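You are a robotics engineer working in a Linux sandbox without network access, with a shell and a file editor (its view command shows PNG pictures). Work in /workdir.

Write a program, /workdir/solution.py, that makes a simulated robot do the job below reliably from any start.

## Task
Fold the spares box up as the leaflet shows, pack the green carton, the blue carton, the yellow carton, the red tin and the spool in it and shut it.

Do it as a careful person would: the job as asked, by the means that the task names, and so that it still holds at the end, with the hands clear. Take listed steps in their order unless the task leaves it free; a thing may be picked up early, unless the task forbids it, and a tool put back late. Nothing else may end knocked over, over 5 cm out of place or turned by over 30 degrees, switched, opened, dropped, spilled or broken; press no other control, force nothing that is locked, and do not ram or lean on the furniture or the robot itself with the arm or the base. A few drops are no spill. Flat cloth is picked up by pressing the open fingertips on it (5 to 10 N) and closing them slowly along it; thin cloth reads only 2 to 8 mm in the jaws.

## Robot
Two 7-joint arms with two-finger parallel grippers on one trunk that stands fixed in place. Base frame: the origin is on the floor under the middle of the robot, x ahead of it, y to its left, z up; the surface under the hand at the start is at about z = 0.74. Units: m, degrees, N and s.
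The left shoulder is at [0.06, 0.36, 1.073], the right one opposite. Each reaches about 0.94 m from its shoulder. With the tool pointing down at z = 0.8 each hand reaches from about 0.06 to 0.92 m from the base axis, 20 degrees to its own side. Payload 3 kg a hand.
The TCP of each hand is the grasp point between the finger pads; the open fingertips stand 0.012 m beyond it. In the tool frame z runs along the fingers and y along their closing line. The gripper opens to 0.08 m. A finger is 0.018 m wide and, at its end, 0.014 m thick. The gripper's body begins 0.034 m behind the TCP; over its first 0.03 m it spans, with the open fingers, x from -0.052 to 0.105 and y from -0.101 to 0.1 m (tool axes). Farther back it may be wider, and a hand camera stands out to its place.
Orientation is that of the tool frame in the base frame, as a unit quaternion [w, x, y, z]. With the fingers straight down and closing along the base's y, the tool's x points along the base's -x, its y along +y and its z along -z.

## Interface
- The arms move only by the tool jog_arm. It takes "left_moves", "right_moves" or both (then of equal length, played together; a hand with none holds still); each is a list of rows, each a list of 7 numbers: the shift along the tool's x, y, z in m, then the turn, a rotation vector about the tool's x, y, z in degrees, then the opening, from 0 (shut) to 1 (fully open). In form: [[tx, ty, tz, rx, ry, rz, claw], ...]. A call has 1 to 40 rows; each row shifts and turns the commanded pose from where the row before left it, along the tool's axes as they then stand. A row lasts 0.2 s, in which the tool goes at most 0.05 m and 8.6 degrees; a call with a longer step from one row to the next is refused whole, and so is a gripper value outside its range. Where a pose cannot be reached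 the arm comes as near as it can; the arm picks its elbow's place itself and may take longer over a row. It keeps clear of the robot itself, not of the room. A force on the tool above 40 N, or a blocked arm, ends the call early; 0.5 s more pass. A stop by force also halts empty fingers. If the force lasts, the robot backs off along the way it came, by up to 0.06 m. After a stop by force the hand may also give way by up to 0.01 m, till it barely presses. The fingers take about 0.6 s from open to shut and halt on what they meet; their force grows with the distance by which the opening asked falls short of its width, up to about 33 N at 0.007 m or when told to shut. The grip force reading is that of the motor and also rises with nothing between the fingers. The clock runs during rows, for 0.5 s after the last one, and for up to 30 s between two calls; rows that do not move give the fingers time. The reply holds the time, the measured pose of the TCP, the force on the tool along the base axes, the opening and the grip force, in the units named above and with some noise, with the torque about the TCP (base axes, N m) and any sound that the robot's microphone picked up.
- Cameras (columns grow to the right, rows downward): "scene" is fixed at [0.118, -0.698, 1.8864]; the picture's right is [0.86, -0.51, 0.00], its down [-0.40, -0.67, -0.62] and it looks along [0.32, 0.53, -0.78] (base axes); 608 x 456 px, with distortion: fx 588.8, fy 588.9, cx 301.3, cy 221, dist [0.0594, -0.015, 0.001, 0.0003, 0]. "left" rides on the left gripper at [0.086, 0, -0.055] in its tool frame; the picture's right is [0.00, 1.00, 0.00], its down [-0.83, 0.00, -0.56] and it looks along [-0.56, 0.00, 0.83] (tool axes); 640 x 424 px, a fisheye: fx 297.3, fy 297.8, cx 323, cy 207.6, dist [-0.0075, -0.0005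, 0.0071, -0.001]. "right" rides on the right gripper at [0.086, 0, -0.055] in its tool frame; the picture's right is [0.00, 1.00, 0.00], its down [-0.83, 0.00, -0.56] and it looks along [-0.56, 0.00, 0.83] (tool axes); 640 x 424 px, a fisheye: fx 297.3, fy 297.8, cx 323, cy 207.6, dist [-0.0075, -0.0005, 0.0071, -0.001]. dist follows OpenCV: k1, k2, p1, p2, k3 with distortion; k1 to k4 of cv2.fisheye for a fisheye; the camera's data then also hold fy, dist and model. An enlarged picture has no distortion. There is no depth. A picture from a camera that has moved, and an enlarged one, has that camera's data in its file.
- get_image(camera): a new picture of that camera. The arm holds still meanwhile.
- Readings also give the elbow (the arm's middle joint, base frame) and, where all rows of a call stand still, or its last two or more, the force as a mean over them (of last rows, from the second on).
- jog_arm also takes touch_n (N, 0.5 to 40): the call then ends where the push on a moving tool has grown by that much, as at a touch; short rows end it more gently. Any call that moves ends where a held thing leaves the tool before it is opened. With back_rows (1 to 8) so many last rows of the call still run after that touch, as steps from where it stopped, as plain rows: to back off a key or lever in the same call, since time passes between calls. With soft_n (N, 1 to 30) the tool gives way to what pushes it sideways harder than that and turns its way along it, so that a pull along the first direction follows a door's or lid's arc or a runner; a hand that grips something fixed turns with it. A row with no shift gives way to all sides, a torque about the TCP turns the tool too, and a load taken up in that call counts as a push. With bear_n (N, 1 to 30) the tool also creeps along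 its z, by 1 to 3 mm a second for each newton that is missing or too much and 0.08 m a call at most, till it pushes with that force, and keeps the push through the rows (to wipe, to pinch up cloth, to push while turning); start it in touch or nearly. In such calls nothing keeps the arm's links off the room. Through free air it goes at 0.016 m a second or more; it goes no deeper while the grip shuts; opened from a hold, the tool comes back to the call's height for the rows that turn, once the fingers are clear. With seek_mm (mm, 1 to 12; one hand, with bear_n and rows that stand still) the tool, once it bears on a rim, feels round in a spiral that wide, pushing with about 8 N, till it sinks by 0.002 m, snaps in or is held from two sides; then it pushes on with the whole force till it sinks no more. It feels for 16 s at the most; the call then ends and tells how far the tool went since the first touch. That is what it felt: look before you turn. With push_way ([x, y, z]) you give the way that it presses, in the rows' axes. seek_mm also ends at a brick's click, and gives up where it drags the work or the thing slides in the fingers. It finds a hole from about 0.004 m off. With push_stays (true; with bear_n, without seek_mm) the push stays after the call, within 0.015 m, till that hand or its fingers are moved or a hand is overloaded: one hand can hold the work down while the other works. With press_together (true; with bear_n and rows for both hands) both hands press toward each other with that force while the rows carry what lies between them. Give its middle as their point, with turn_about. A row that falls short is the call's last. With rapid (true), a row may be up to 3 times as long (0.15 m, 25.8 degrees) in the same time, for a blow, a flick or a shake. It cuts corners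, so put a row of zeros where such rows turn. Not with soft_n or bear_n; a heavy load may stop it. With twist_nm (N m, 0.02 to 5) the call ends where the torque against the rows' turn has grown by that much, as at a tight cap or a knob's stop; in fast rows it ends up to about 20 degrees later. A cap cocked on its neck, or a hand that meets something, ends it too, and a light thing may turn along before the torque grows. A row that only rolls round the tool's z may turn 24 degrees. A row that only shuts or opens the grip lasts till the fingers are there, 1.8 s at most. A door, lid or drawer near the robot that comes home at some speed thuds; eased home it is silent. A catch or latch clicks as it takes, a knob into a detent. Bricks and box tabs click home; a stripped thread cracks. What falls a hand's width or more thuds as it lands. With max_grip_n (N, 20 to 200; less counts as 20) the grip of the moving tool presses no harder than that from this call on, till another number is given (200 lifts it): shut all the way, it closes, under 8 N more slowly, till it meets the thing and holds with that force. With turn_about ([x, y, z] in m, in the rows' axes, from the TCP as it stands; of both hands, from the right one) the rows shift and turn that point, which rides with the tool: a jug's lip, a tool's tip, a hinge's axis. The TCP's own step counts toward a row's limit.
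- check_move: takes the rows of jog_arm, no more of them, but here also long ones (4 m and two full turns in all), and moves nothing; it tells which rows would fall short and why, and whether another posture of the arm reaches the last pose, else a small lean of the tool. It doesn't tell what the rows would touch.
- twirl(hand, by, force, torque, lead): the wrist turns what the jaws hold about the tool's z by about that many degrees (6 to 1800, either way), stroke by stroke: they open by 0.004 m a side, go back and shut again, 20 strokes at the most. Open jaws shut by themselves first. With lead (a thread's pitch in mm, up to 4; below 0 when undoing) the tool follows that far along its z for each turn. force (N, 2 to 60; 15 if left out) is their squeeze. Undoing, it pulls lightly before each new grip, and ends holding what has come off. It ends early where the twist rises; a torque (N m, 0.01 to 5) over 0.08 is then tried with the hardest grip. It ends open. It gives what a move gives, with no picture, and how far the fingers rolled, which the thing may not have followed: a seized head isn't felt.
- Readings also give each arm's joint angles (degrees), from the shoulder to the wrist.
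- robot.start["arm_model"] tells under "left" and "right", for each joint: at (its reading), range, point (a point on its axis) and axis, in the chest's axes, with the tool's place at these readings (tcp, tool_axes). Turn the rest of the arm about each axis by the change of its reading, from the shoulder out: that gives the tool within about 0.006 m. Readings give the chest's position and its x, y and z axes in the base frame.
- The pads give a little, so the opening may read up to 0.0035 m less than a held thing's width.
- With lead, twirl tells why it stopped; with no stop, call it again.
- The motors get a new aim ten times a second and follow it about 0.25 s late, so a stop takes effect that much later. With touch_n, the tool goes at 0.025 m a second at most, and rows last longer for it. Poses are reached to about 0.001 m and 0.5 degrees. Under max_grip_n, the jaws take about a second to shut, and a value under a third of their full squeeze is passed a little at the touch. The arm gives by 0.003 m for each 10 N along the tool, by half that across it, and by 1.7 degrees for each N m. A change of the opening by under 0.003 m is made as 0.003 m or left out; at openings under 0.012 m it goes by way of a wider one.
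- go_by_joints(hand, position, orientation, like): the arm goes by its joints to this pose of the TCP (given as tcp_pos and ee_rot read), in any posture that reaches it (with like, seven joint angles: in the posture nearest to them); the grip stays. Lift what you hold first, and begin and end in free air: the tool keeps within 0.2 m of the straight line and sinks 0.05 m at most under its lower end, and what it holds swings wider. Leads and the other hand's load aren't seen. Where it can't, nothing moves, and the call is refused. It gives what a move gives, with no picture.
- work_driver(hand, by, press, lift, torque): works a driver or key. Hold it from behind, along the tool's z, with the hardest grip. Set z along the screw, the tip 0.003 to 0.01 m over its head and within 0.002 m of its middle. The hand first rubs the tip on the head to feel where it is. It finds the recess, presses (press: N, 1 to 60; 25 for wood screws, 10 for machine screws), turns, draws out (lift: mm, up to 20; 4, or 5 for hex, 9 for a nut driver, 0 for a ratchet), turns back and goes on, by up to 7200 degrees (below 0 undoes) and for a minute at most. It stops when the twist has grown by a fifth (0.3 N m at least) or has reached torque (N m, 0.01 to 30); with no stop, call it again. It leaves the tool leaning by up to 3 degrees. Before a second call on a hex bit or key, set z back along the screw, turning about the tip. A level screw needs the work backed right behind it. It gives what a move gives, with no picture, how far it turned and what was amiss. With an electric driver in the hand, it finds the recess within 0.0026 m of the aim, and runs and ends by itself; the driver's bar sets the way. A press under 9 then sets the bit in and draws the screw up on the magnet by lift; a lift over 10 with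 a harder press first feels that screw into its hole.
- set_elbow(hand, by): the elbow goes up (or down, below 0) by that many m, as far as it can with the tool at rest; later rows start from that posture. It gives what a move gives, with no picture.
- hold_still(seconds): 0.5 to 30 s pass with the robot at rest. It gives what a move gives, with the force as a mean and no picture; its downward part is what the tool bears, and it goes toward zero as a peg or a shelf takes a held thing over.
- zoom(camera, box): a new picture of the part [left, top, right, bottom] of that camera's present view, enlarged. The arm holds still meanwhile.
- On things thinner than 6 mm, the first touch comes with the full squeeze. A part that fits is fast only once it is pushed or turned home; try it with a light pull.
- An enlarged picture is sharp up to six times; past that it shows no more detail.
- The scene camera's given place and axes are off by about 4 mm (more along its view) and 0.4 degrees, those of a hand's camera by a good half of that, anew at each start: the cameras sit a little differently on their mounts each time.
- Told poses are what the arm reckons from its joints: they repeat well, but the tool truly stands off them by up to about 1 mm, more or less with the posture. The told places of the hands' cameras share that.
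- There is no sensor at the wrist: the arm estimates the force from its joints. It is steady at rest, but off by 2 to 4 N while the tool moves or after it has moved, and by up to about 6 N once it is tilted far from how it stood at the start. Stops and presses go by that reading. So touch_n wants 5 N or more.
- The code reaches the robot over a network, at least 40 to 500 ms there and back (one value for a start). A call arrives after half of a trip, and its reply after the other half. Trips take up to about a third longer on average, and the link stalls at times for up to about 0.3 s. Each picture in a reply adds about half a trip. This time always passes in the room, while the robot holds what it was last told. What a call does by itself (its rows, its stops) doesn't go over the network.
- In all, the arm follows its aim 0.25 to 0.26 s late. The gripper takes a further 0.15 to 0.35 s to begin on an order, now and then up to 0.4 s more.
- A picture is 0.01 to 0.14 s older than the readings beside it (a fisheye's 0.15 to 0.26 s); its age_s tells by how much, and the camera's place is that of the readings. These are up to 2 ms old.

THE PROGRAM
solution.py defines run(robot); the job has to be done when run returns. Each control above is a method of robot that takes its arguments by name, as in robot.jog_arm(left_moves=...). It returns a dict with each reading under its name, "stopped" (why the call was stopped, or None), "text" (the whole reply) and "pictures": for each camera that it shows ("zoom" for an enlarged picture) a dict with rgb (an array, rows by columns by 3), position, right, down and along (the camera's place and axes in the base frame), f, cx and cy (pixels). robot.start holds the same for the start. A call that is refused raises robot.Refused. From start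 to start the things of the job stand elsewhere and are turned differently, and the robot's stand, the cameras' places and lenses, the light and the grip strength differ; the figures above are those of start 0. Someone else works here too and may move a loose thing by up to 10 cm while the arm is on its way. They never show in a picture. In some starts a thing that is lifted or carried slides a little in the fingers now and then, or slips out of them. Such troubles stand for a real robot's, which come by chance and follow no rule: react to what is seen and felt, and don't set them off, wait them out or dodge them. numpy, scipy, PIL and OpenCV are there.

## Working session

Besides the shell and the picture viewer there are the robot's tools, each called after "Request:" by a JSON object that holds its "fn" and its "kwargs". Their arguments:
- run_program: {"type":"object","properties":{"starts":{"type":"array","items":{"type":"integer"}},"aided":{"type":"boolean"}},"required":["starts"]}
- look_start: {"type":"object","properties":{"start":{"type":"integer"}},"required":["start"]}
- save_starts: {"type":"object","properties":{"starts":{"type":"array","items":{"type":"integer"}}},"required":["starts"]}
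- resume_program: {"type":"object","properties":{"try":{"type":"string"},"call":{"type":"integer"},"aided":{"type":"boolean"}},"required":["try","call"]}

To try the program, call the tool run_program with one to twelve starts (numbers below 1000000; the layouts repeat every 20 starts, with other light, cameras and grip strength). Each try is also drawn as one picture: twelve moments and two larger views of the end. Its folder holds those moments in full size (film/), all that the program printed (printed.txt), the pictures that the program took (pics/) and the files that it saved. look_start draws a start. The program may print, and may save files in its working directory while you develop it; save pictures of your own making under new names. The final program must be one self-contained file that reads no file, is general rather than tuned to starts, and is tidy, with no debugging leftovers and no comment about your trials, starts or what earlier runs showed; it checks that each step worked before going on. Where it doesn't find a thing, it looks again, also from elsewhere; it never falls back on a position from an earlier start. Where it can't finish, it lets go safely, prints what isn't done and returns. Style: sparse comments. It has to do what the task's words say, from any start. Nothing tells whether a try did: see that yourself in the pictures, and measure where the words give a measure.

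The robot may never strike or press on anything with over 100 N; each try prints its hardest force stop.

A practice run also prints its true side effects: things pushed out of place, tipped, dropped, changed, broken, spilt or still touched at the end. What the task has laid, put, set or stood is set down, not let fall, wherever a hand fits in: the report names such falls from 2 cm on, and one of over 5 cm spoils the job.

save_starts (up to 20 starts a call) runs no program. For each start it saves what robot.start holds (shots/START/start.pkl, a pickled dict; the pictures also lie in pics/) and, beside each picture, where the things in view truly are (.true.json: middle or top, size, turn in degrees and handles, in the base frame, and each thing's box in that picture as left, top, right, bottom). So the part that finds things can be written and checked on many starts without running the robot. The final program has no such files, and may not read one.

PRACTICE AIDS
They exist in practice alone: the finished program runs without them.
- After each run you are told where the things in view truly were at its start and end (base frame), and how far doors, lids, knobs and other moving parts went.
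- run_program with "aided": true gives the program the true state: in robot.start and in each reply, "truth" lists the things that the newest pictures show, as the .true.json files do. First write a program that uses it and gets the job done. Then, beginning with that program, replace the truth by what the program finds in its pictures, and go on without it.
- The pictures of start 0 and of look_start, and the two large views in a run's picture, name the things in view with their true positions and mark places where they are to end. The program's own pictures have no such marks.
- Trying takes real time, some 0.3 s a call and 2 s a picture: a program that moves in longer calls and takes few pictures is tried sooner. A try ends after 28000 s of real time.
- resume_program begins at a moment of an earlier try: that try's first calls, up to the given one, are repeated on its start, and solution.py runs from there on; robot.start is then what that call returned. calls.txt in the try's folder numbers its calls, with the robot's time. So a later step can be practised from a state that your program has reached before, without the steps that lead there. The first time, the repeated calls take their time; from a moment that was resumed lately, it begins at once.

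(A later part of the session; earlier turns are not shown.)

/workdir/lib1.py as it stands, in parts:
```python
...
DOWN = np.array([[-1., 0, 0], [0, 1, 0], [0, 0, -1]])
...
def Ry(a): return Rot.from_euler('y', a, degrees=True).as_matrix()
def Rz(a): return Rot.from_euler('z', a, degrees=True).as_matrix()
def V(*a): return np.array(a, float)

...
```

View /workdir/tmp/tops.png

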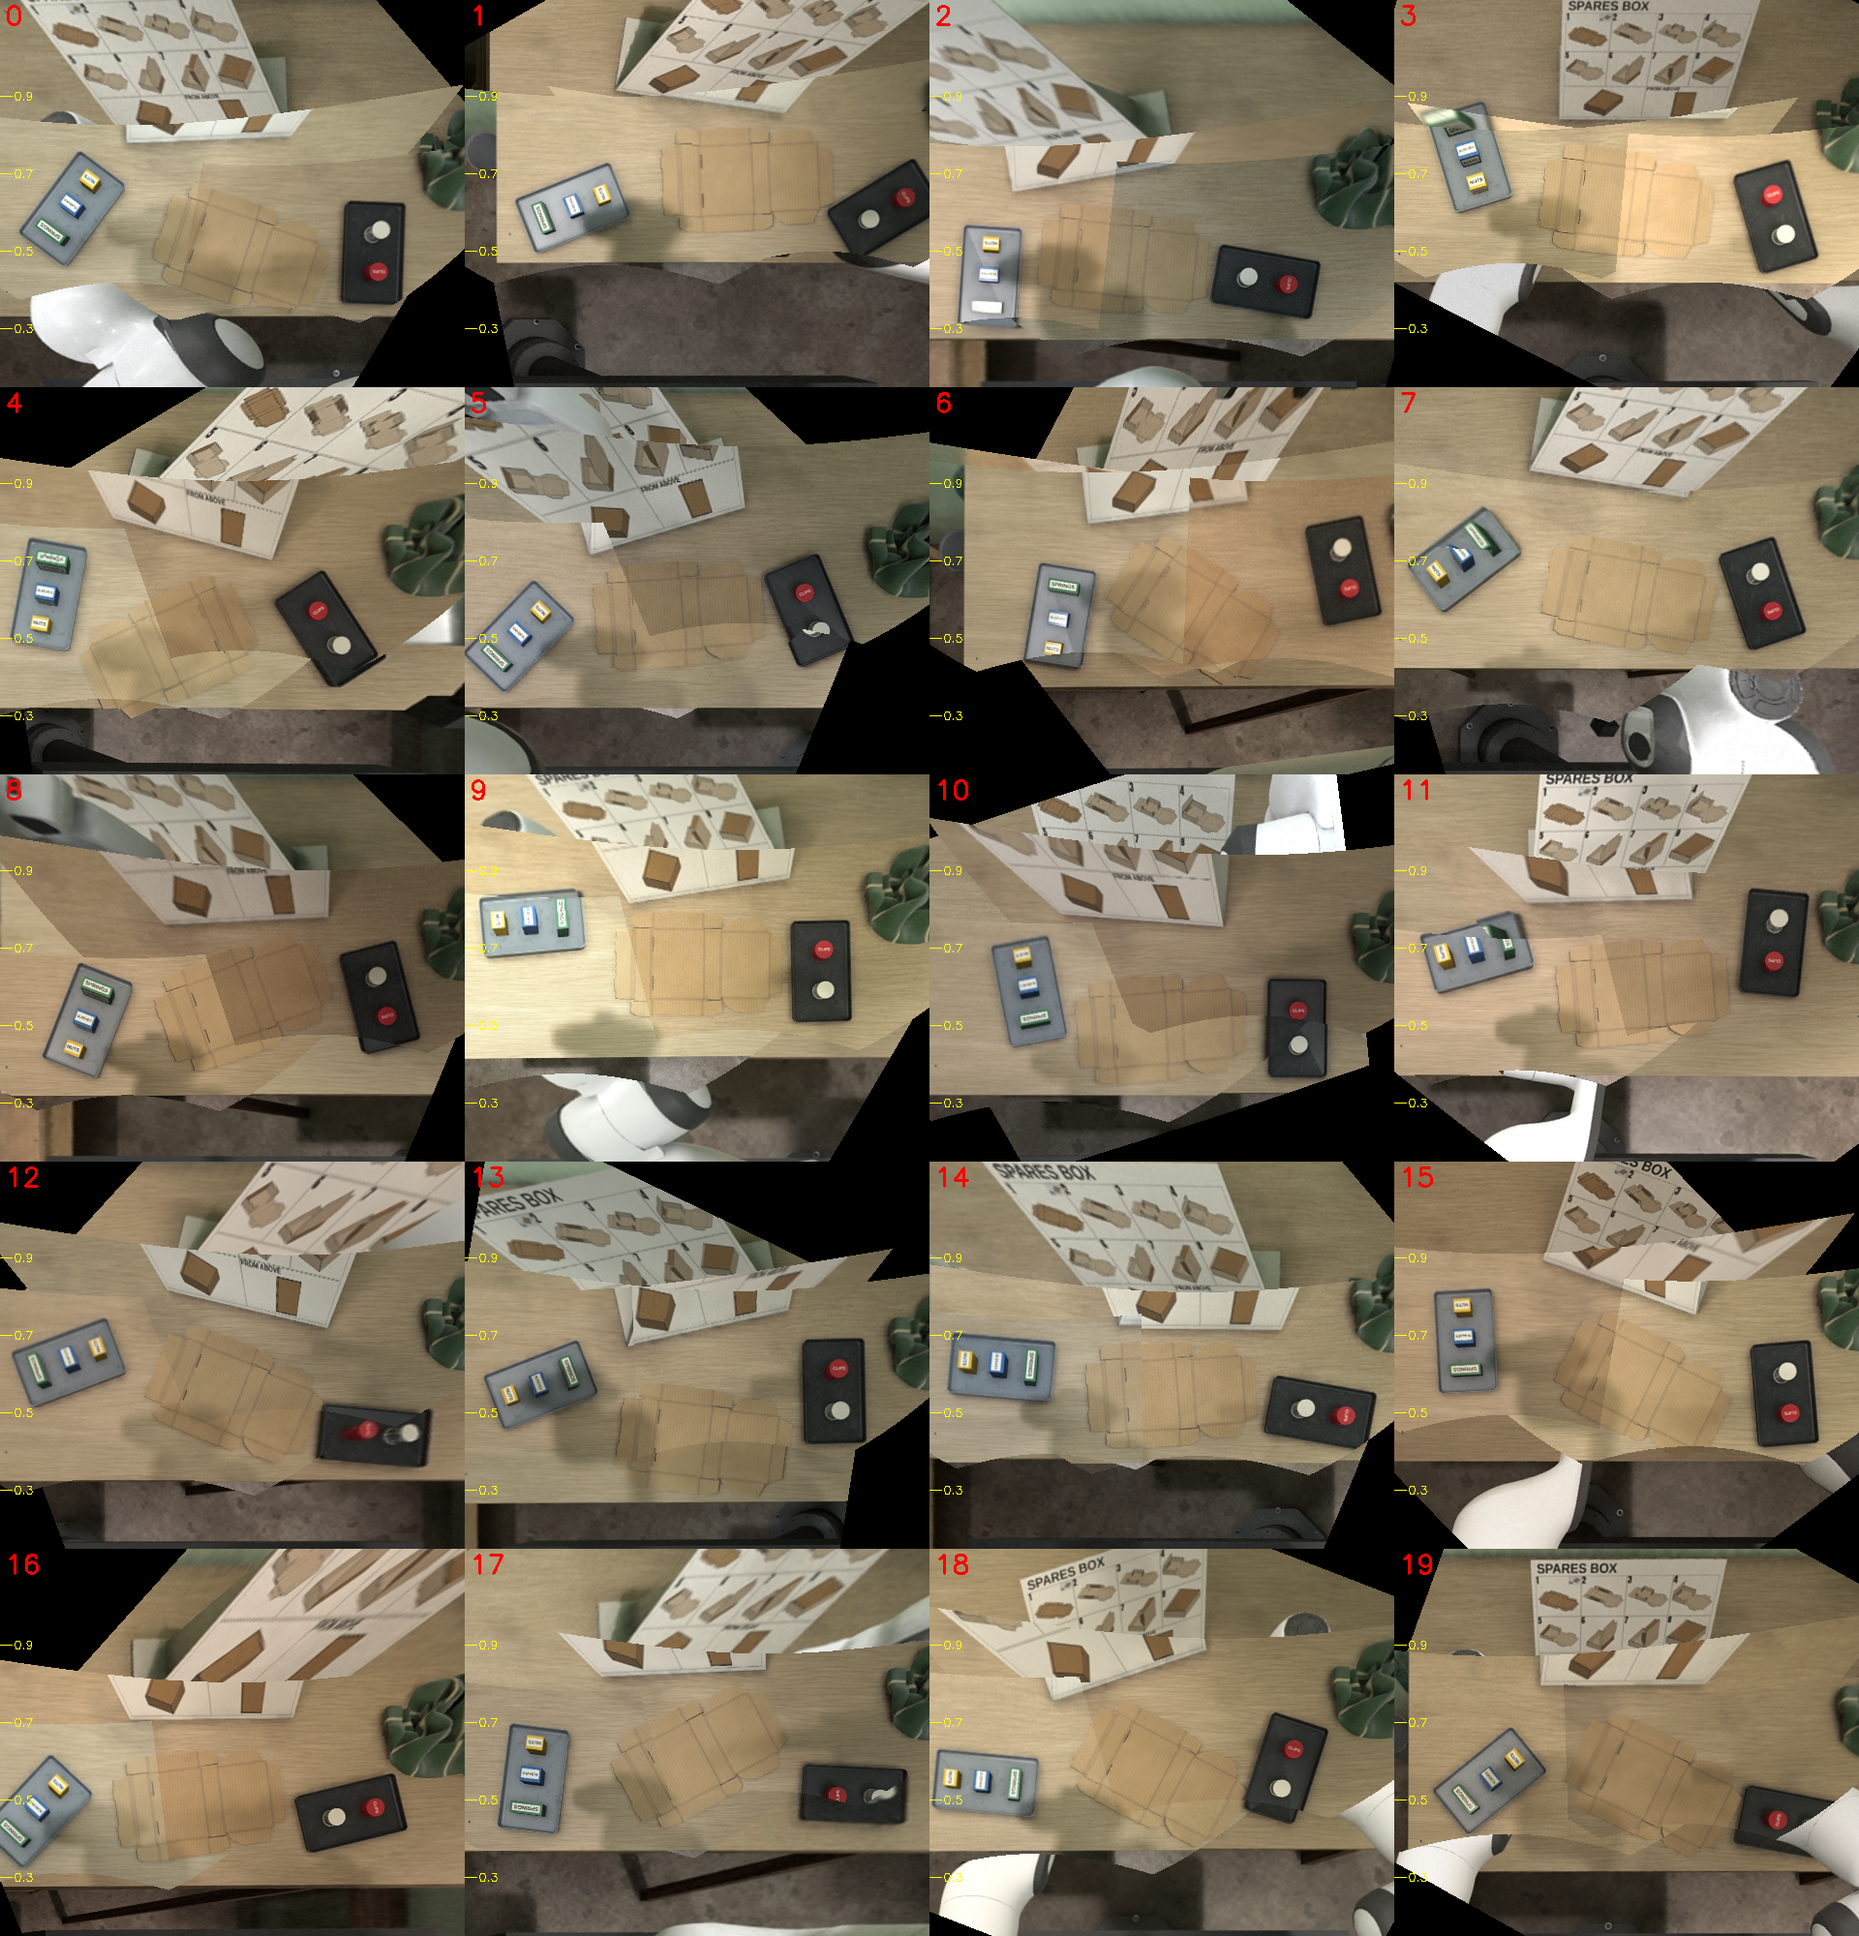

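```bash
cd /workdir
cat > kin.py <<'EOF'
from lib1 import *
M = pickle.load(open('/workdir/shots/8/start.pkl', 'rb'))['arm_model']
CH = V(0, 0, 1.073)
def fk(h, q):
    m = M[h]; R = np.eye(3); t = np.zeros(3); pts = []; axs = []
    for i in range(7):
        a = np.array(m['axis'][i]); a /= np.linalg.norm(a); p = np.array(m['point'][i])
        pts.append(R @ p + t + CH); axs.append(R @ a)
        r = cv2.Rodrigues(a * np.radians(q[i] - m['at'][i]))[0]
        t = R @ (p - r @ p) + t; R = R @ r
    return R @ np.array(m['tcp']) + t + CH, R @ np.array(m['tool_axes']).T, np.array(pts), np.array(axs)
def ik(h, q, p, R, it=60):
    q = np.array(q, float); rg = np.array(M[h]['range'])
    for _ in range(it):
        P, Q, pts, axs = fk(h, q)
        e = np.r_[p - P, 0.3 * cv2.Rodrigues(R @ Q.T)[0].ravel()]
        if np.linalg.norm(e) < 2e-4: break
        J = np.vstack([np.cross(axs, P - pts).T, 0.3 * axs.T])
        dq = J.T @ np.linalg.solve(J @ J.T + 1e-4 * np.eye(6), e)
        dq *= min(1, 0.15 / np.abs(dq).max())
        q = np.clip(q + np.degrees(dq), rg[:, 0], rg[:, 1])
    return q, np.linalg.norm(e)
def spheres(h, q):
    P, R, pts, axs = fk(h, q)
    out = []
    def cap(a, b, r, n=5):
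        for s in np.linspace(0, 1, n): out.append([*(a + s * (b - a)), r])
    T = lambda x, y, z: P + R @ V(x, y, z) / 1000
    cap(T(0, -80, -55), T(0, 80, -55), 0.023, 9); cap(T(0, -75, -88), T(0, 75, -88), 0.025, 9)
    cap(T(-40, 0, -55), T(-40, 0, -70), 0.018, 2); cap(T(93, 0, -65), T(30, 0, -92), 0.018, 4)
    cap(T(0, 0, -145), T(0, 0, -250), 0.046); cap(T(0, 0, 0), T(0, 0, -20), 0.02, 2)
    cap(T(-30, 30, -135), T(-52, 52, -135), 0.025, 2); cap(T(30, 30, -135), T(52, 52, -135), 0.0, 2)
    w = pts[5]; a6 = axs[5]; a5 = (w - pts[3]); a5 = axs[4] * np.sign(axs[4] @ a5)
    sg = SG[h]
    cap(w - 0.02 * sg * a6, w + 0.07 * sg * a6, 0.052, 4); cap(w, T(0, 0, -207), 0.05, 3)
    cap(w + 0.085 * sg * a6 - 0.05 * a5, w + 0.06 * sg * a6 - 0.2 * a5, 0.03); cap(w - 0.2 * a5, w - 0.36 * a5, 0.06)
    cap(pts[3] - 0.06 * axs[3], pts[3] + 0.06 * axs[3], 0.06, 3); cap(pts[2], pts[0], 0.06, 6)
    return np.array(out)
SG = {'left': 1, 'right': 1}
def clear(ql, qr):
    a, b = spheres('left', ql), spheres('right', qr)
    d = np.linalg.norm(a[:, None, :3] - b[None, :, :3], axis=-1) - a[:, None, 3] - b[None, :, 3]
    return d.min(), np.unravel_index(d.argmin(), d.shape)
HOME = {h: np.array(M[h]['at']) for h in M}
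if __name__ == '__main__':
    ql = [12.6, 46.5, 16.1, 99.4, -1.8, 45.4, -134.0]; qr = [28.6, 29.6, 11.0, 129.5, -14.6, 22.1, 32.0]
    for sl in (1, -1):
        for sr in (1, -1):
            SG.update(left=sl, right=sr); print(sl, sr, clear(ql, qr))
    for h, q in (('left', ql), ('right', qr), ('left', [20.3, 6.9, 30.9, 139.6, -6.3, 34.6, 76.2]), ('right', [1.2, 47.0, 29.3, 110.2, 9.4, 26.0, -96.3])):
        P, R, pts, axs = fk(h, q); print(P.round(4), ik(h, HOME[h], P, R)[0].round(1), q, axs[5].round(2))
EOF
python3 kin.py
```

```text
1 1 (np.float64(0.03195823038788943), (np.int64(35), np.int64(32)))
1 -1 (np.float64(0.03195823038788943), (np.int64(35), np.int64(32)))
-1 1 (np.float64(0.0038069707342527973), (np.int64(38), np.int64(41)))
-1 -1 (np.float64(0.0038069707342527973), (np.int64(38), np.int64(41)))
[0.6038 0.0519 0.7572] [  12.7   46.5   16.    99.4   -1.7   45.4 -134. ] [12.6, 46.5, 16.1, 99.4, -1.8, 45.4, -134.0] [ 0.42  0.89 -0.18]
[ 0.4568 -0.0107  0.7745] [ 28.7  29.6  10.9 129.5 -14.5  22.1  31.9] [28.6, 29.6, 11.0, 129.5, -14.6, 22.1, 32.0] [-0.79  0.62 -0.  ]
[ 0.3625 -0.0228  0.9019] [ 19.1   7.   32.1 139.6  -6.6  34.6  76.4] [20.3, 6.9, 30.9, 139.6, -6.3, 34.6, 76.2] [0.83 0.56 0.  ]
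[ 0.5818 -0.0155  0.7587] [  1.1  47.   29.4 110.2   9.3  26.  -96.2] [1.2, 47.0, 29.3, 110.2, 9.4, 26.0, -96.3] [-0.2   0.88  0.42]
```

```bash
cd /workdir
cat >> kin.py <<'EOF'
def tool(yaw, cam, ld=0, lean=0):
    return Rz(yaw + ld) @ Ry(lean) @ Rz(cam - ld + 180) @ DOWN
def solve(h, p, R):
    best = None
    for d in (0, -120, 120):
        q0 = HOME[h].copy(); q0[6] = np.clip(q0[6] + d - 40, -200, 110)
        q, e = ik(h, q0, p, R)
        if e < 1e-3 and (best is None or abs(q[2]) < abs(best[2])): best = q
    return best
EOF
cat > tmp/ori.py <<'EOF'
import sys; sys.path.insert(0,'/workdir')
from kin import *
K={'side140':[((70,0,22),0,0,25),((-65,0,3),180,180,25)],
   'sidelift':[((142,0,0),0,0,0),((-65,0,3),180,180,25)],
   'sidelift2':[((-142,0,0),180,0,0),((65,0,3),0,0,25)],
   'front':[((0,-60,50),-90,-90,30),((0,50,3),None,90,20)],
   'close':[((100,20,60),0,0,20),((-100,20,60),180,180,20)]}
for cx in (0.42,0.6):
  for yaw in (180,160,135,110,90,-90):
    s=f'x={cx} yaw={yaw:4d} '
    for k,ps in K.items():
        best=-1
        for hs in (('left','right'),('right','left')):
            qs={}
            for h,(p,cam,ld,lean) in zip(hs,ps):
                qs[h]=[]
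                for c in ([cam] if cam is not None else [0,180]):
                    R=tool(yaw,c,ld,lean); P=V(cx,0,0.74)+Rz(yaw)@V(*p)/1000-R@V(0,0,0.012)
                    q=solve(h,P,R)
                    if q is not None: qs[h].append(q)
            for a in qs['left']:
                for b in qs['right']: best=max(best,clear(a,b)[0])
        s+=f' {k} {best*1000:5.0f}'
    print(s)
EOF
python3 tmp/ori.py | grep yaw
```

```text
x=0.42 yaw= 180  side140    85 sidelift   117 sidelift2    81 front    25 close   119
x=0.42 yaw= 160  side140 -1000 sidelift    99 sidelift2 -1000 front    25 close    56
x=0.42 yaw= 135  side140    72 sidelift   100 sidelift2    65 front    25 close    94
x=0.42 yaw= 110  side140    40 sidelift   102 sidelift2    86 front    25 close    90
x=0.42 yaw=  90  side140    49 sidelift    98 sidelift2   119 front    25 close    95
x=0.42 yaw= -90  side140    48 sidelift   119 sidelift2    98 front    25 close   102
x=0.6 yaw= 180  side140    84 sidelift    62 sidelift2    74 front    25 close    74
x=0.6 yaw= 160  side140    85 sidelift    87 sidelift2    68 front    25 close   123
x=0.6 yaw= 135  side140    85 sidelift   104 sidelift2   100 front    25 close   135
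x=0.6 yaw= 110  side140    85 sidelift   115 sidelift2   101 front    25 close   135
x=0.6 yaw=  90  side140    85 sidelift   123 sidelift2   123 front    25 close   135
x=0.6 yaw= -90  side140    85 sidelift   123 sidelift2   123 front    25 close   135
```

```bash
cd /workdir; ls; cat lib1.py
```

```text
kin.py
lib0.py
lib1.py
pics
runs
shots
solution.py
start0
tmp
import numpy as np, cv2, pickle
from scipy.spatial.transform import Rotation as Rot

def save(name, pic):
    cv2.imwrite(name + '.png', cv2.cvtColor(pic['rgb'], cv2.COLOR_RGB2BGR))
def q2R(q):
    return Rot.from_quat([q[1], q[2], q[3], q[0]]).as_matrix()
DOWN = np.array([[-1., 0, 0], [0, 1, 0], [0, 0, -1]])
def Rx(a): return Rot.from_euler('x', a, degrees=True).as_matrix()
def Ry(a): return Rot.from_euler('y', a, degrees=True).as_matrix()
def Rz(a): return Rot.from_euler('z', a, degrees=True).as_matrix()
def V(*a): return np.array(a, float)

def project(pic, P):
    d = np.asarray(P, float) - pic['position']
    x, y, z = d @ np.array(pic['right']), d @ np.array(pic['down']), d @ np.array(pic['along'])
    f, fy = pic['f'], pic.get('fy', pic['f'])
    k = pic.get('dist')
    if pic.get('model') == 'fisheye':
        r = np.hypot(x, y) + 1e-12
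        t = np.arctan2(r, z)
        t2 = t * t
        s = t * (1 + t2 * (k[0] + t2 * (k[1] + t2 * (k[2] + t2 * k[3])))) / r
        a, b = x * s, y * s
    else:
        z = np.maximum(z, 1e-3)
        a, b = x / z, y / z
        if k is not None:
            r2 = a * a + b * b
            s = 1 + r2 * (k[0] + r2 * (k[1] + r2 * k[4]))
            a, b = (a * s + 2 * k[2] * a * b + k[3] * (r2 + 2 * a * a),
                    b * s + k[2] * (r2 + 2 * b * b) + 2 * k[3] * a * b)
    return np.stack([pic['cx'] + f * a, pic['cy'] + fy * b], -1)

SHORT = {'right side': 'Rs', 'left side': 'Ls', 'right front ear': 'Rfe', 'left front ear': 'Lfe', 'right back ear': 'Rbe', 'left back ear': 'Lbe',
         'front wall': 'fw', 'wall top': 'wt', 'inner wall': 'iw', 'back wall': 'bw', 'lid': 'lid', 'right lid wing': 'Rw', 'left lid wing': 'Lw', 'lid flap': 'fl'}

class Rig:
    def __init__(self, robot):
        self.robot = robot
        self.n = 0
        self.take(robot.start)
        self.cmd = {h: (self.pos(h), self.rot(h)) for h in ('left', 'right')}
        self.claw = {h: min(1, self.r[h + '_finger_gap'] / 0.08) for h in self.cmd}
        self.c, self.B = V(0, 0, 0), np.eye(3)

    def take(self, r):
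        self.r = r
        if 'truth' in r:
            self.T = {t['name']: t for t in r['truth']}
    def pos(self, h): return np.array(self.r[h + '_tcp_pos'])
    def rot(self, h): return q2R(self.r[h + '_ee_rot'])
    def force(self, h): return np.array(self.r.get(h + '_mean force', self.r[h + '_contact_force']))
    def W(self, p): return self.c + self.B @ (np.asarray(p, float) / 1000)
    def L(self, p): return self.B.T @ (p - self.c) * 1000

    def rows(self, h, path, step, astep):
        p, R = self.cmd[h]
        rows = []
        for q, Q, *claw in path:
            if claw: self.claw[h] = claw[0]
            rv = Rot.from_matrix(R.T @ Q).as_rotvec()
            n = int(max(1, np.ceil(np.linalg.norm(q - p) / step), np.ceil(np.degrees(np.linalg.norm(rv)) / astep)))
            for i in range(n):
                rows.append([*(R.T @ (q - p) / n), *(np.degrees(rv) / n), self.claw[h]])
                R = R @ Rot.from_rotvec(rv / n).as_matrix()
            p = q
        self.cmd[h] = (p, R)
        return rows

    def go(self, step=0.04, astep=8, wait=0, left=None, right=None, **kw):
        rows = {h: self.rows(h, p, step, astep) for h, p in (('left', left), ('right', right)) if p is not None}
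        n = max(len(x) for x in rows.values()) + wait
        for h in rows:
            rows[h] += [[0] * 6 + [self.claw[h]]] * (n - len(rows[h]))
        for i in range(0, n, 40):
            self.take(self.robot.jog_arm(**{h + '_moves': [list(map(float, x)) for x in rows[h][i:i + 40]] for h in rows}, **kw))
            self.n += 1
            if 'out of reach' in self.r['text']:
                raise RuntimeError([l for l in self.r['text'].split('\n') if 'reach' in l or 'joint angles' in l])
            if self.r['stopped']:
                break
        if self.r['stopped'] or 'bear_n' in kw or 'soft_n' in kw:
            for h in (self.cmd if self.r['stopped'] else rows):
                self.cmd[h] = (self.pos(h), self.rot(h))
        return self.r['stopped']

    def say(self, tag, *hands):
        s = f"{tag} t={self.r['t']:.0f}"
        for h in hands:
            s += f" | {h[0]} {np.round(self.L(self.pos(h)), 1).tolist()} e{np.round(self.B.T @ (self.pos(h) - self.cmd[h][0]) * 1000, 1).tolist()} F{np.round(self.B.T @ self.force(h), 1).tolist()}"
        if hasattr(self, 'T'):
            s += ' | ' + ' '.join(f"{SHORT[n[11:]]}={t['now']:.0f}" for n, t in self.T.items() if 'now' in t and abs(t['now']) > 0.5)
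            b = self.T.get('spares box')
            if b: s += f" box{np.round(self.L(np.array(b['centre']))).astype(int).tolist()} y{b['yaw']:.0f} t{b['tilt']}"
        if self.r['stopped']: s += ' STOP ' + str(self.r['stopped'])[:(60 if 'as was asked' in self.r['stopped'] else 300)]
        for l in self.r['text'].split('\n'):
            if not l.startswith(('t:', 'left_', 'right_', 'chest', 'left joints', 'right joints', 'stopped in', 'stops so far')) and 'times; it has' not in l: s += ' // ' + l[:260]
        print(s)

    def shot(self, name, cam='scene', at=(0, 0, 20), size=0.2):
        pic = self.robot.start['pictures']['scene'] if cam == 'scene' and 'scene' in self.robot.start['pictures'] else None
        if pic is None:
            r = self.robot.get_image(camera=cam); pic = r['pictures'][cam]
            if cam != 'scene':
                save(name, pic); self.T = {t['name']: t for t in r.get('truth', [])}; return
            self.robot.start['pictures']['scene'] = pic
        u, v = project(pic, self.W(at)); s = size * pic['f'] / np.linalg.norm(self.W(at) - pic['position'])
        r = self.robot.zoom(camera=cam, box=[int(max(0, u - s)), int(max(0, v - s * .75)), int(min(607, u + s)), int(min(455, v + s * .75))])
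        save(name, r['pictures']['zoom'])
        self.T = {t['name']: t for t in r.get('truth', [])}

    def frame_from_truth(self):
        b = self.T['spares box']
        self.c, self.B = V(b['centre'][0], b['centre'][1], 0.74), Rz(b['yaw'])

    def tool(self, cam_dir, lean_dir=0, lean=0):
        """tool pointing down, its +x (camera) toward box heading cam_dir, top leaning toward heading lean_dir"""
        return self.B @ Rz(lean_dir) @ Ry(lean) @ Rz(cam_dir - lean_dir + 180) @ DOWN

    def tip(self, p, R, off=(0, 0, 12)):
        return self.W(p) - R @ (np.array(off, float) / 1000), R
```

```bash
cd /workdir; cat kin.py; cat tmp/ori.py; sed -n '/^def run/,$p' runs/017_start8/solution.py; ls runs
```

```text
from lib1 import *
M = pickle.load(open('/workdir/shots/8/start.pkl', 'rb'))['arm_model']
CH = V(0, 0, 1.073)
def fk(h, q):
    m = M[h]; R = np.eye(3); t = np.zeros(3); pts = []; axs = []
    for i in range(7):
        a = np.array(m['axis'][i]); a /= np.linalg.norm(a); p = np.array(m['point'][i])
        pts.append(R @ p + t + CH); axs.append(R @ a)
        r = cv2.Rodrigues(a * np.radians(q[i] - m['at'][i]))[0]
        t = R @ (p - r @ p) + t; R = R @ r
    return R @ np.array(m['tcp']) + t + CH, R @ np.array(m['tool_axes']).T, np.array(pts), np.array(axs)
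def ik(h, q, p, R, it=60):
    q = np.array(q, float); rg = np.array(M[h]['range'])
    for _ in range(it):
        P, Q, pts, axs = fk(h, q)
        e = np.r_[p - P, 0.3 * cv2.Rodrigues(R @ Q.T)[0].ravel()]
        if np.linalg.norm(e) < 2e-4: break
        J = np.vstack([np.cross(axs, P - pts).T, 0.3 * axs.T])
        dq = J.T @ np.linalg.solve(J @ J.T + 1e-4 * np.eye(6), e)
        dq *= min(1, 0.15 / np.abs(dq).max())
        q = np.clip(q + np.degrees(dq), rg[:, 0], rg[:, 1])
    return q, np.linalg.norm(e)
def spheres(h, q):
    P, R, pts, axs = fk(h, q)
    out = []
    def cap(a, b, r, n=5):
        for s in np.linspace(0, 1, n): out.append([*(a + s * (b - a)), r])
    T = lambda x, y, z: P + R @ V(x, y, z) / 1000
    cap(T(0, -80, -55), T(0, 80, -55), 0.023, 9); cap(T(0, -75, -88), T(0, 75, -88), 0.025, 9)
    cap(T(-40, 0, -55), T(-40, 0, -70), 0.018, 2); cap(T(93, 0, -65), T(30, 0, -92), 0.018, 4)
    cap(T(0, 0, -145), T(0, 0, -250), 0.046); cap(T(0, 0, 0), T(0, 0, -20), 0.02, 2)
    cap(T(-30, 30, -135), T(-52, 52, -135), 0.025, 2); cap(T(30, 30, -135), T(52, 52, -135), 0.0, 2)
    w = pts[5]; a6 = axs[5]; a5 = (w - pts[3]); a5 = axs[4] * np.sign(axs[4] @ a5)
    sg = SG[h]
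    cap(w - 0.02 * sg * a6, w + 0.07 * sg * a6, 0.052, 4); cap(w, T(0, 0, -207), 0.05, 3)
    cap(w + 0.085 * sg * a6 - 0.05 * a5, w + 0.06 * sg * a6 - 0.2 * a5, 0.03); cap(w - 0.2 * a5, w - 0.36 * a5, 0.06)
    cap(pts[3] - 0.06 * axs[3], pts[3] + 0.06 * axs[3], 0.06, 3); cap(pts[2], pts[0], 0.06, 6)
    return np.array(out)
SG = {'left': 1, 'right': 1}
def clear(ql, qr):
    a, b = spheres('left', ql), spheres('right', qr)
    d = np.linalg.norm(a[:, None, :3] - b[None, :, :3], axis=-1) - a[:, None, 3] - b[None, :, 3]
    return d.min(), np.unravel_index(d.argmin(), d.shape)
HOME = {h: np.array(M[h]['at']) for h in M}
if __name__ == '__main__':
    ql = [12.6, 46.5, 16.1, 99.4, -1.8, 45.4, -134.0]; qr = [28.6, 29.6, 11.0, 129.5, -14.6, 22.1, 32.0]
    for sl in (1, -1):
        for sr in (1, -1):
            SG.update(left=sl, right=sr); print(sl, sr, clear(ql, qr))
    for h, q in (('left', ql), ('right', qr), ('left', [20.3, 6.9, 30.9, 139.6, -6.3, 34.6, 76.2]), ('right', [1.2, 47.0, 29.3, 110.2, 9.4, 26.0, -96.3])):
        P, R, pts, axs = fk(h, q); print(P.round(4), ik(h, HOME[h], P, R)[0].round(1), q, axs[5].round(2))
def tool(yaw, cam, ld=0, lean=0):
    return Rz(yaw + ld) @ Ry(lean) @ Rz(cam - ld + 180) @ DOWN
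def solve(h, p, R):
    best = None
    for d in (0, -120, 120):
        q0 = HOME[h].copy(); q0[6] = np.clip(q0[6] + d - 40, -200, 110)
        q, e = ik(h, q0, p, R)
        if e < 1e-3 and (best is None or abs(q[2]) < abs(best[2])): best = q
    return best
import sys; sys.path.insert(0,'/workdir')
from kin import *
K={'side140':[((70,0,22),0,0,25),((-65,0,3),180,180,25)],
   'sidelift':[((142,0,0),0,0,0),((-65,0,3),180,180,25)],
   'sidelift2':[((-142,0,0),180,0,0),((65,0,3),0,0,25)],
   'front':[((0,-60,50),-90,-90,30),((0,50,3),None,90,20)],
   'close':[((100,20,60),0,0,20),((-100,20,60),180,180,20)]}
for cx in (0.42,0.6):
  for yaw in (180,160,135,110,90,-90):
    s=f'x={cx} yaw={yaw:4d} '
    for k,ps in K.items():
        best=-1
        for hs in (('left','right'),('right','left')):
            qs={}
            for h,(p,cam,ld,lean) in zip(hs,ps):
                qs[h]=[]
                for c in ([cam] if cam is not None else [0,180]):
                    R=tool(yaw,c,ld,lean); P=V(cx,0,0.74)+Rz(yaw)@V(*p)/1000-R@V(0,0,0.012)
                    q=solve(h,P,R)
                    if q is not None: qs[h].append(q)
            for a in qs['left']:
                for b in qs['right']: best=max(best,clear(a,b)[0])
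        s+=f' {k} {best*1000:5.0f}'
    print(s)
def run(robot):
    g = Rig(robot); g.frame_from_truth()
    ang = lambda: g.T['spares box right side']['now']
    RH = g.tool(180, 200, 30)
    hp = (-70, -10); oh = (9, 0, 12)
    RL = g.tool(0); o = (-9, 0, 12)
    g.go(left=[(*g.tip((*hp, 16), RH, oh), 0)], right=[(*g.tip((160, 10, 80), g.tool(0)), 0), g.tip((138, 0, 4), RL, o)], wait=1)
    g.shot('s0', at=(50, 0, 20))
    g.go(right=[g.tip((138, 0, -3), RL, o)], step=0.0008, touch_n=4)
    z0 = g.L(g.pos('right'))[2] - 12 + 0.4
    g.go(left=[g.tip((*hp, -4), RH, oh)], right=[g.tip((138, 0, z0), RL, o)], step=0.003, wait=1)
    g.go(right=[g.tip((125.3, 0, z0), RL, o)], step=0.003, wait=1)
    g.go(right=[g.tip((83.3 + 42 * np.cos(t), 0, z0 + 42 * np.sin(t)), RL, o) for t in np.radians([10, 20, 30, 38])]); a = ang()
    g.go(right=[g.tip((135, 0, 20), RL, o), g.tip((135, 0, 3), RL, o)], wait=1); print(a, '->', ang())
    g.frame_from_truth()
    g.go(right=[g.tip((133, 0, 1.5), RL, o)], step=0.005)
    g.go(right=[g.tip((86.5 + 42 * np.cos(t), 0, 42 * np.sin(t) - 5 - 8 * max(0, t - 0.7)), RL, o) for t in np.radians([9, 18, 27, 36, 45, 54, 63, 72])], step=0.008); g.say('second', 'right'); a = ang()
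    g.go(right=[g.tip((140, 0, 8), RL, o)], wait=1); print(a, '->', ang())
    if ang() < 20: return
    RL = g.tool(0, 20, 25)
    for x, z in ((99, 12), (93, 18), (86, 20), (80, 22), (74, 22), (68, 22), (62, 20), (58, 14), (56, 9)):
        g.go(right=[g.tip((x + 25, 20, z - 3 if x > 85 else 20), RL, o), g.tip((x, 20, z), RL, o)], wait=1, step=0.008); a = ang(); f = g.B.T @ g.force('right')
        g.go(right=[g.tip((x + 15, 20, 22), RL, o), g.tip((x + 42, 20, 13), RL, o)], wait=1); print(x, a, '->', ang(), f.round(1), g.r['stopped'])
        if x in (86, 68):
            g.take(robot.hold_still(seconds=10)); print('10s', ang())
    g.shot('end', at=(50, 0, 20))
    g.take(robot.hold_still(seconds=30)); g.say('30s')
002_start4
003_start4
004_start4
005_start0
006_start0
007_start8
008_start8
009_start8
010_start8
011_start8
012_start8
013_start8
014_start8
015_start8
016_start8
017_start8
```

View /workdir/start0/pics/000_scene.png

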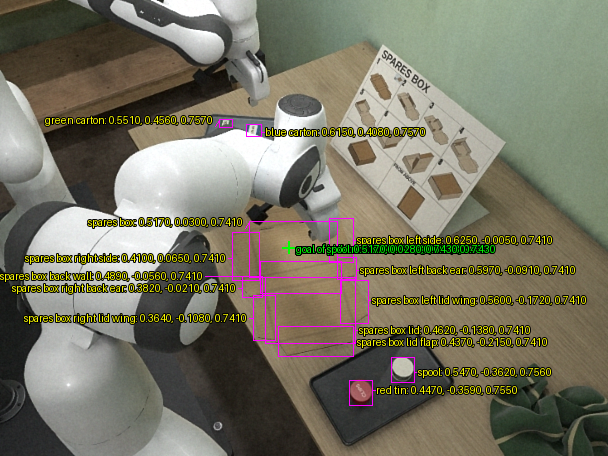

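```bash
cd /workdir; ls tmp pics runs/017_start8 runs/002_start4 runs/00[3-6]*; python3 -c "
import json
for t in json.load(open('shots/8/pics/000_scene.true.json')) if True else []: print(t)
" 2>&1 | cut -c1-600 | head -40; ls shots/8 shots/8/pics
```

```text
pics:

runs/002_start4:
blank.png
calls.txt
film
film.png
leaf_0.png
leaf_1.png
leaf_2.png
leaf_3.png
leaf_4.png
leaf_5.png
leaf_all.png
pics
printed.txt
solution.py

runs/003_start4:
calls.txt
film
film.png
leaf_0.png
leaf_1.png
leaf_2.png
leaf_3.png
leaf_4.png
leaf_5.png
leaf_6.png
pics
printed.txt
solution.py
v0.png

runs/004_start4:
calls.txt
film
film.png
leaf_0.png
leaf_1.png
leaf_2.png
leaf_3.png
leaf_4.png
leaf_5.png
leaf_6.png
leaf_7.png
leaf_8.png
pics
printed.txt
solution.py
v0.png

runs/005_start0:
calls.txt
film
film.png
pics
pics.pkl
printed.txt
solution.py

runs/006_start0:
calls.txt
film
film.png
pics
pics.pkl
printed.txt
solution.py

runs/017_start8:
calls.txt
end.png
film
film.png
pics
printed.txt
s0.png
solution.py

tmp:
hand.png
hand.py
leaf.png
ori.py
rect.png
rect.py
scenes0.png
scenes1.png
top.py
tops.png
time_s
things
shots/8:
pics
start.pkl

shots/8/pics:
000_left.json
000_left.png
000_left.true.json
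000_right.json
000_right.png
000_right.true.json
000_scene.json
000_scene.png
000_scene.true.json
```

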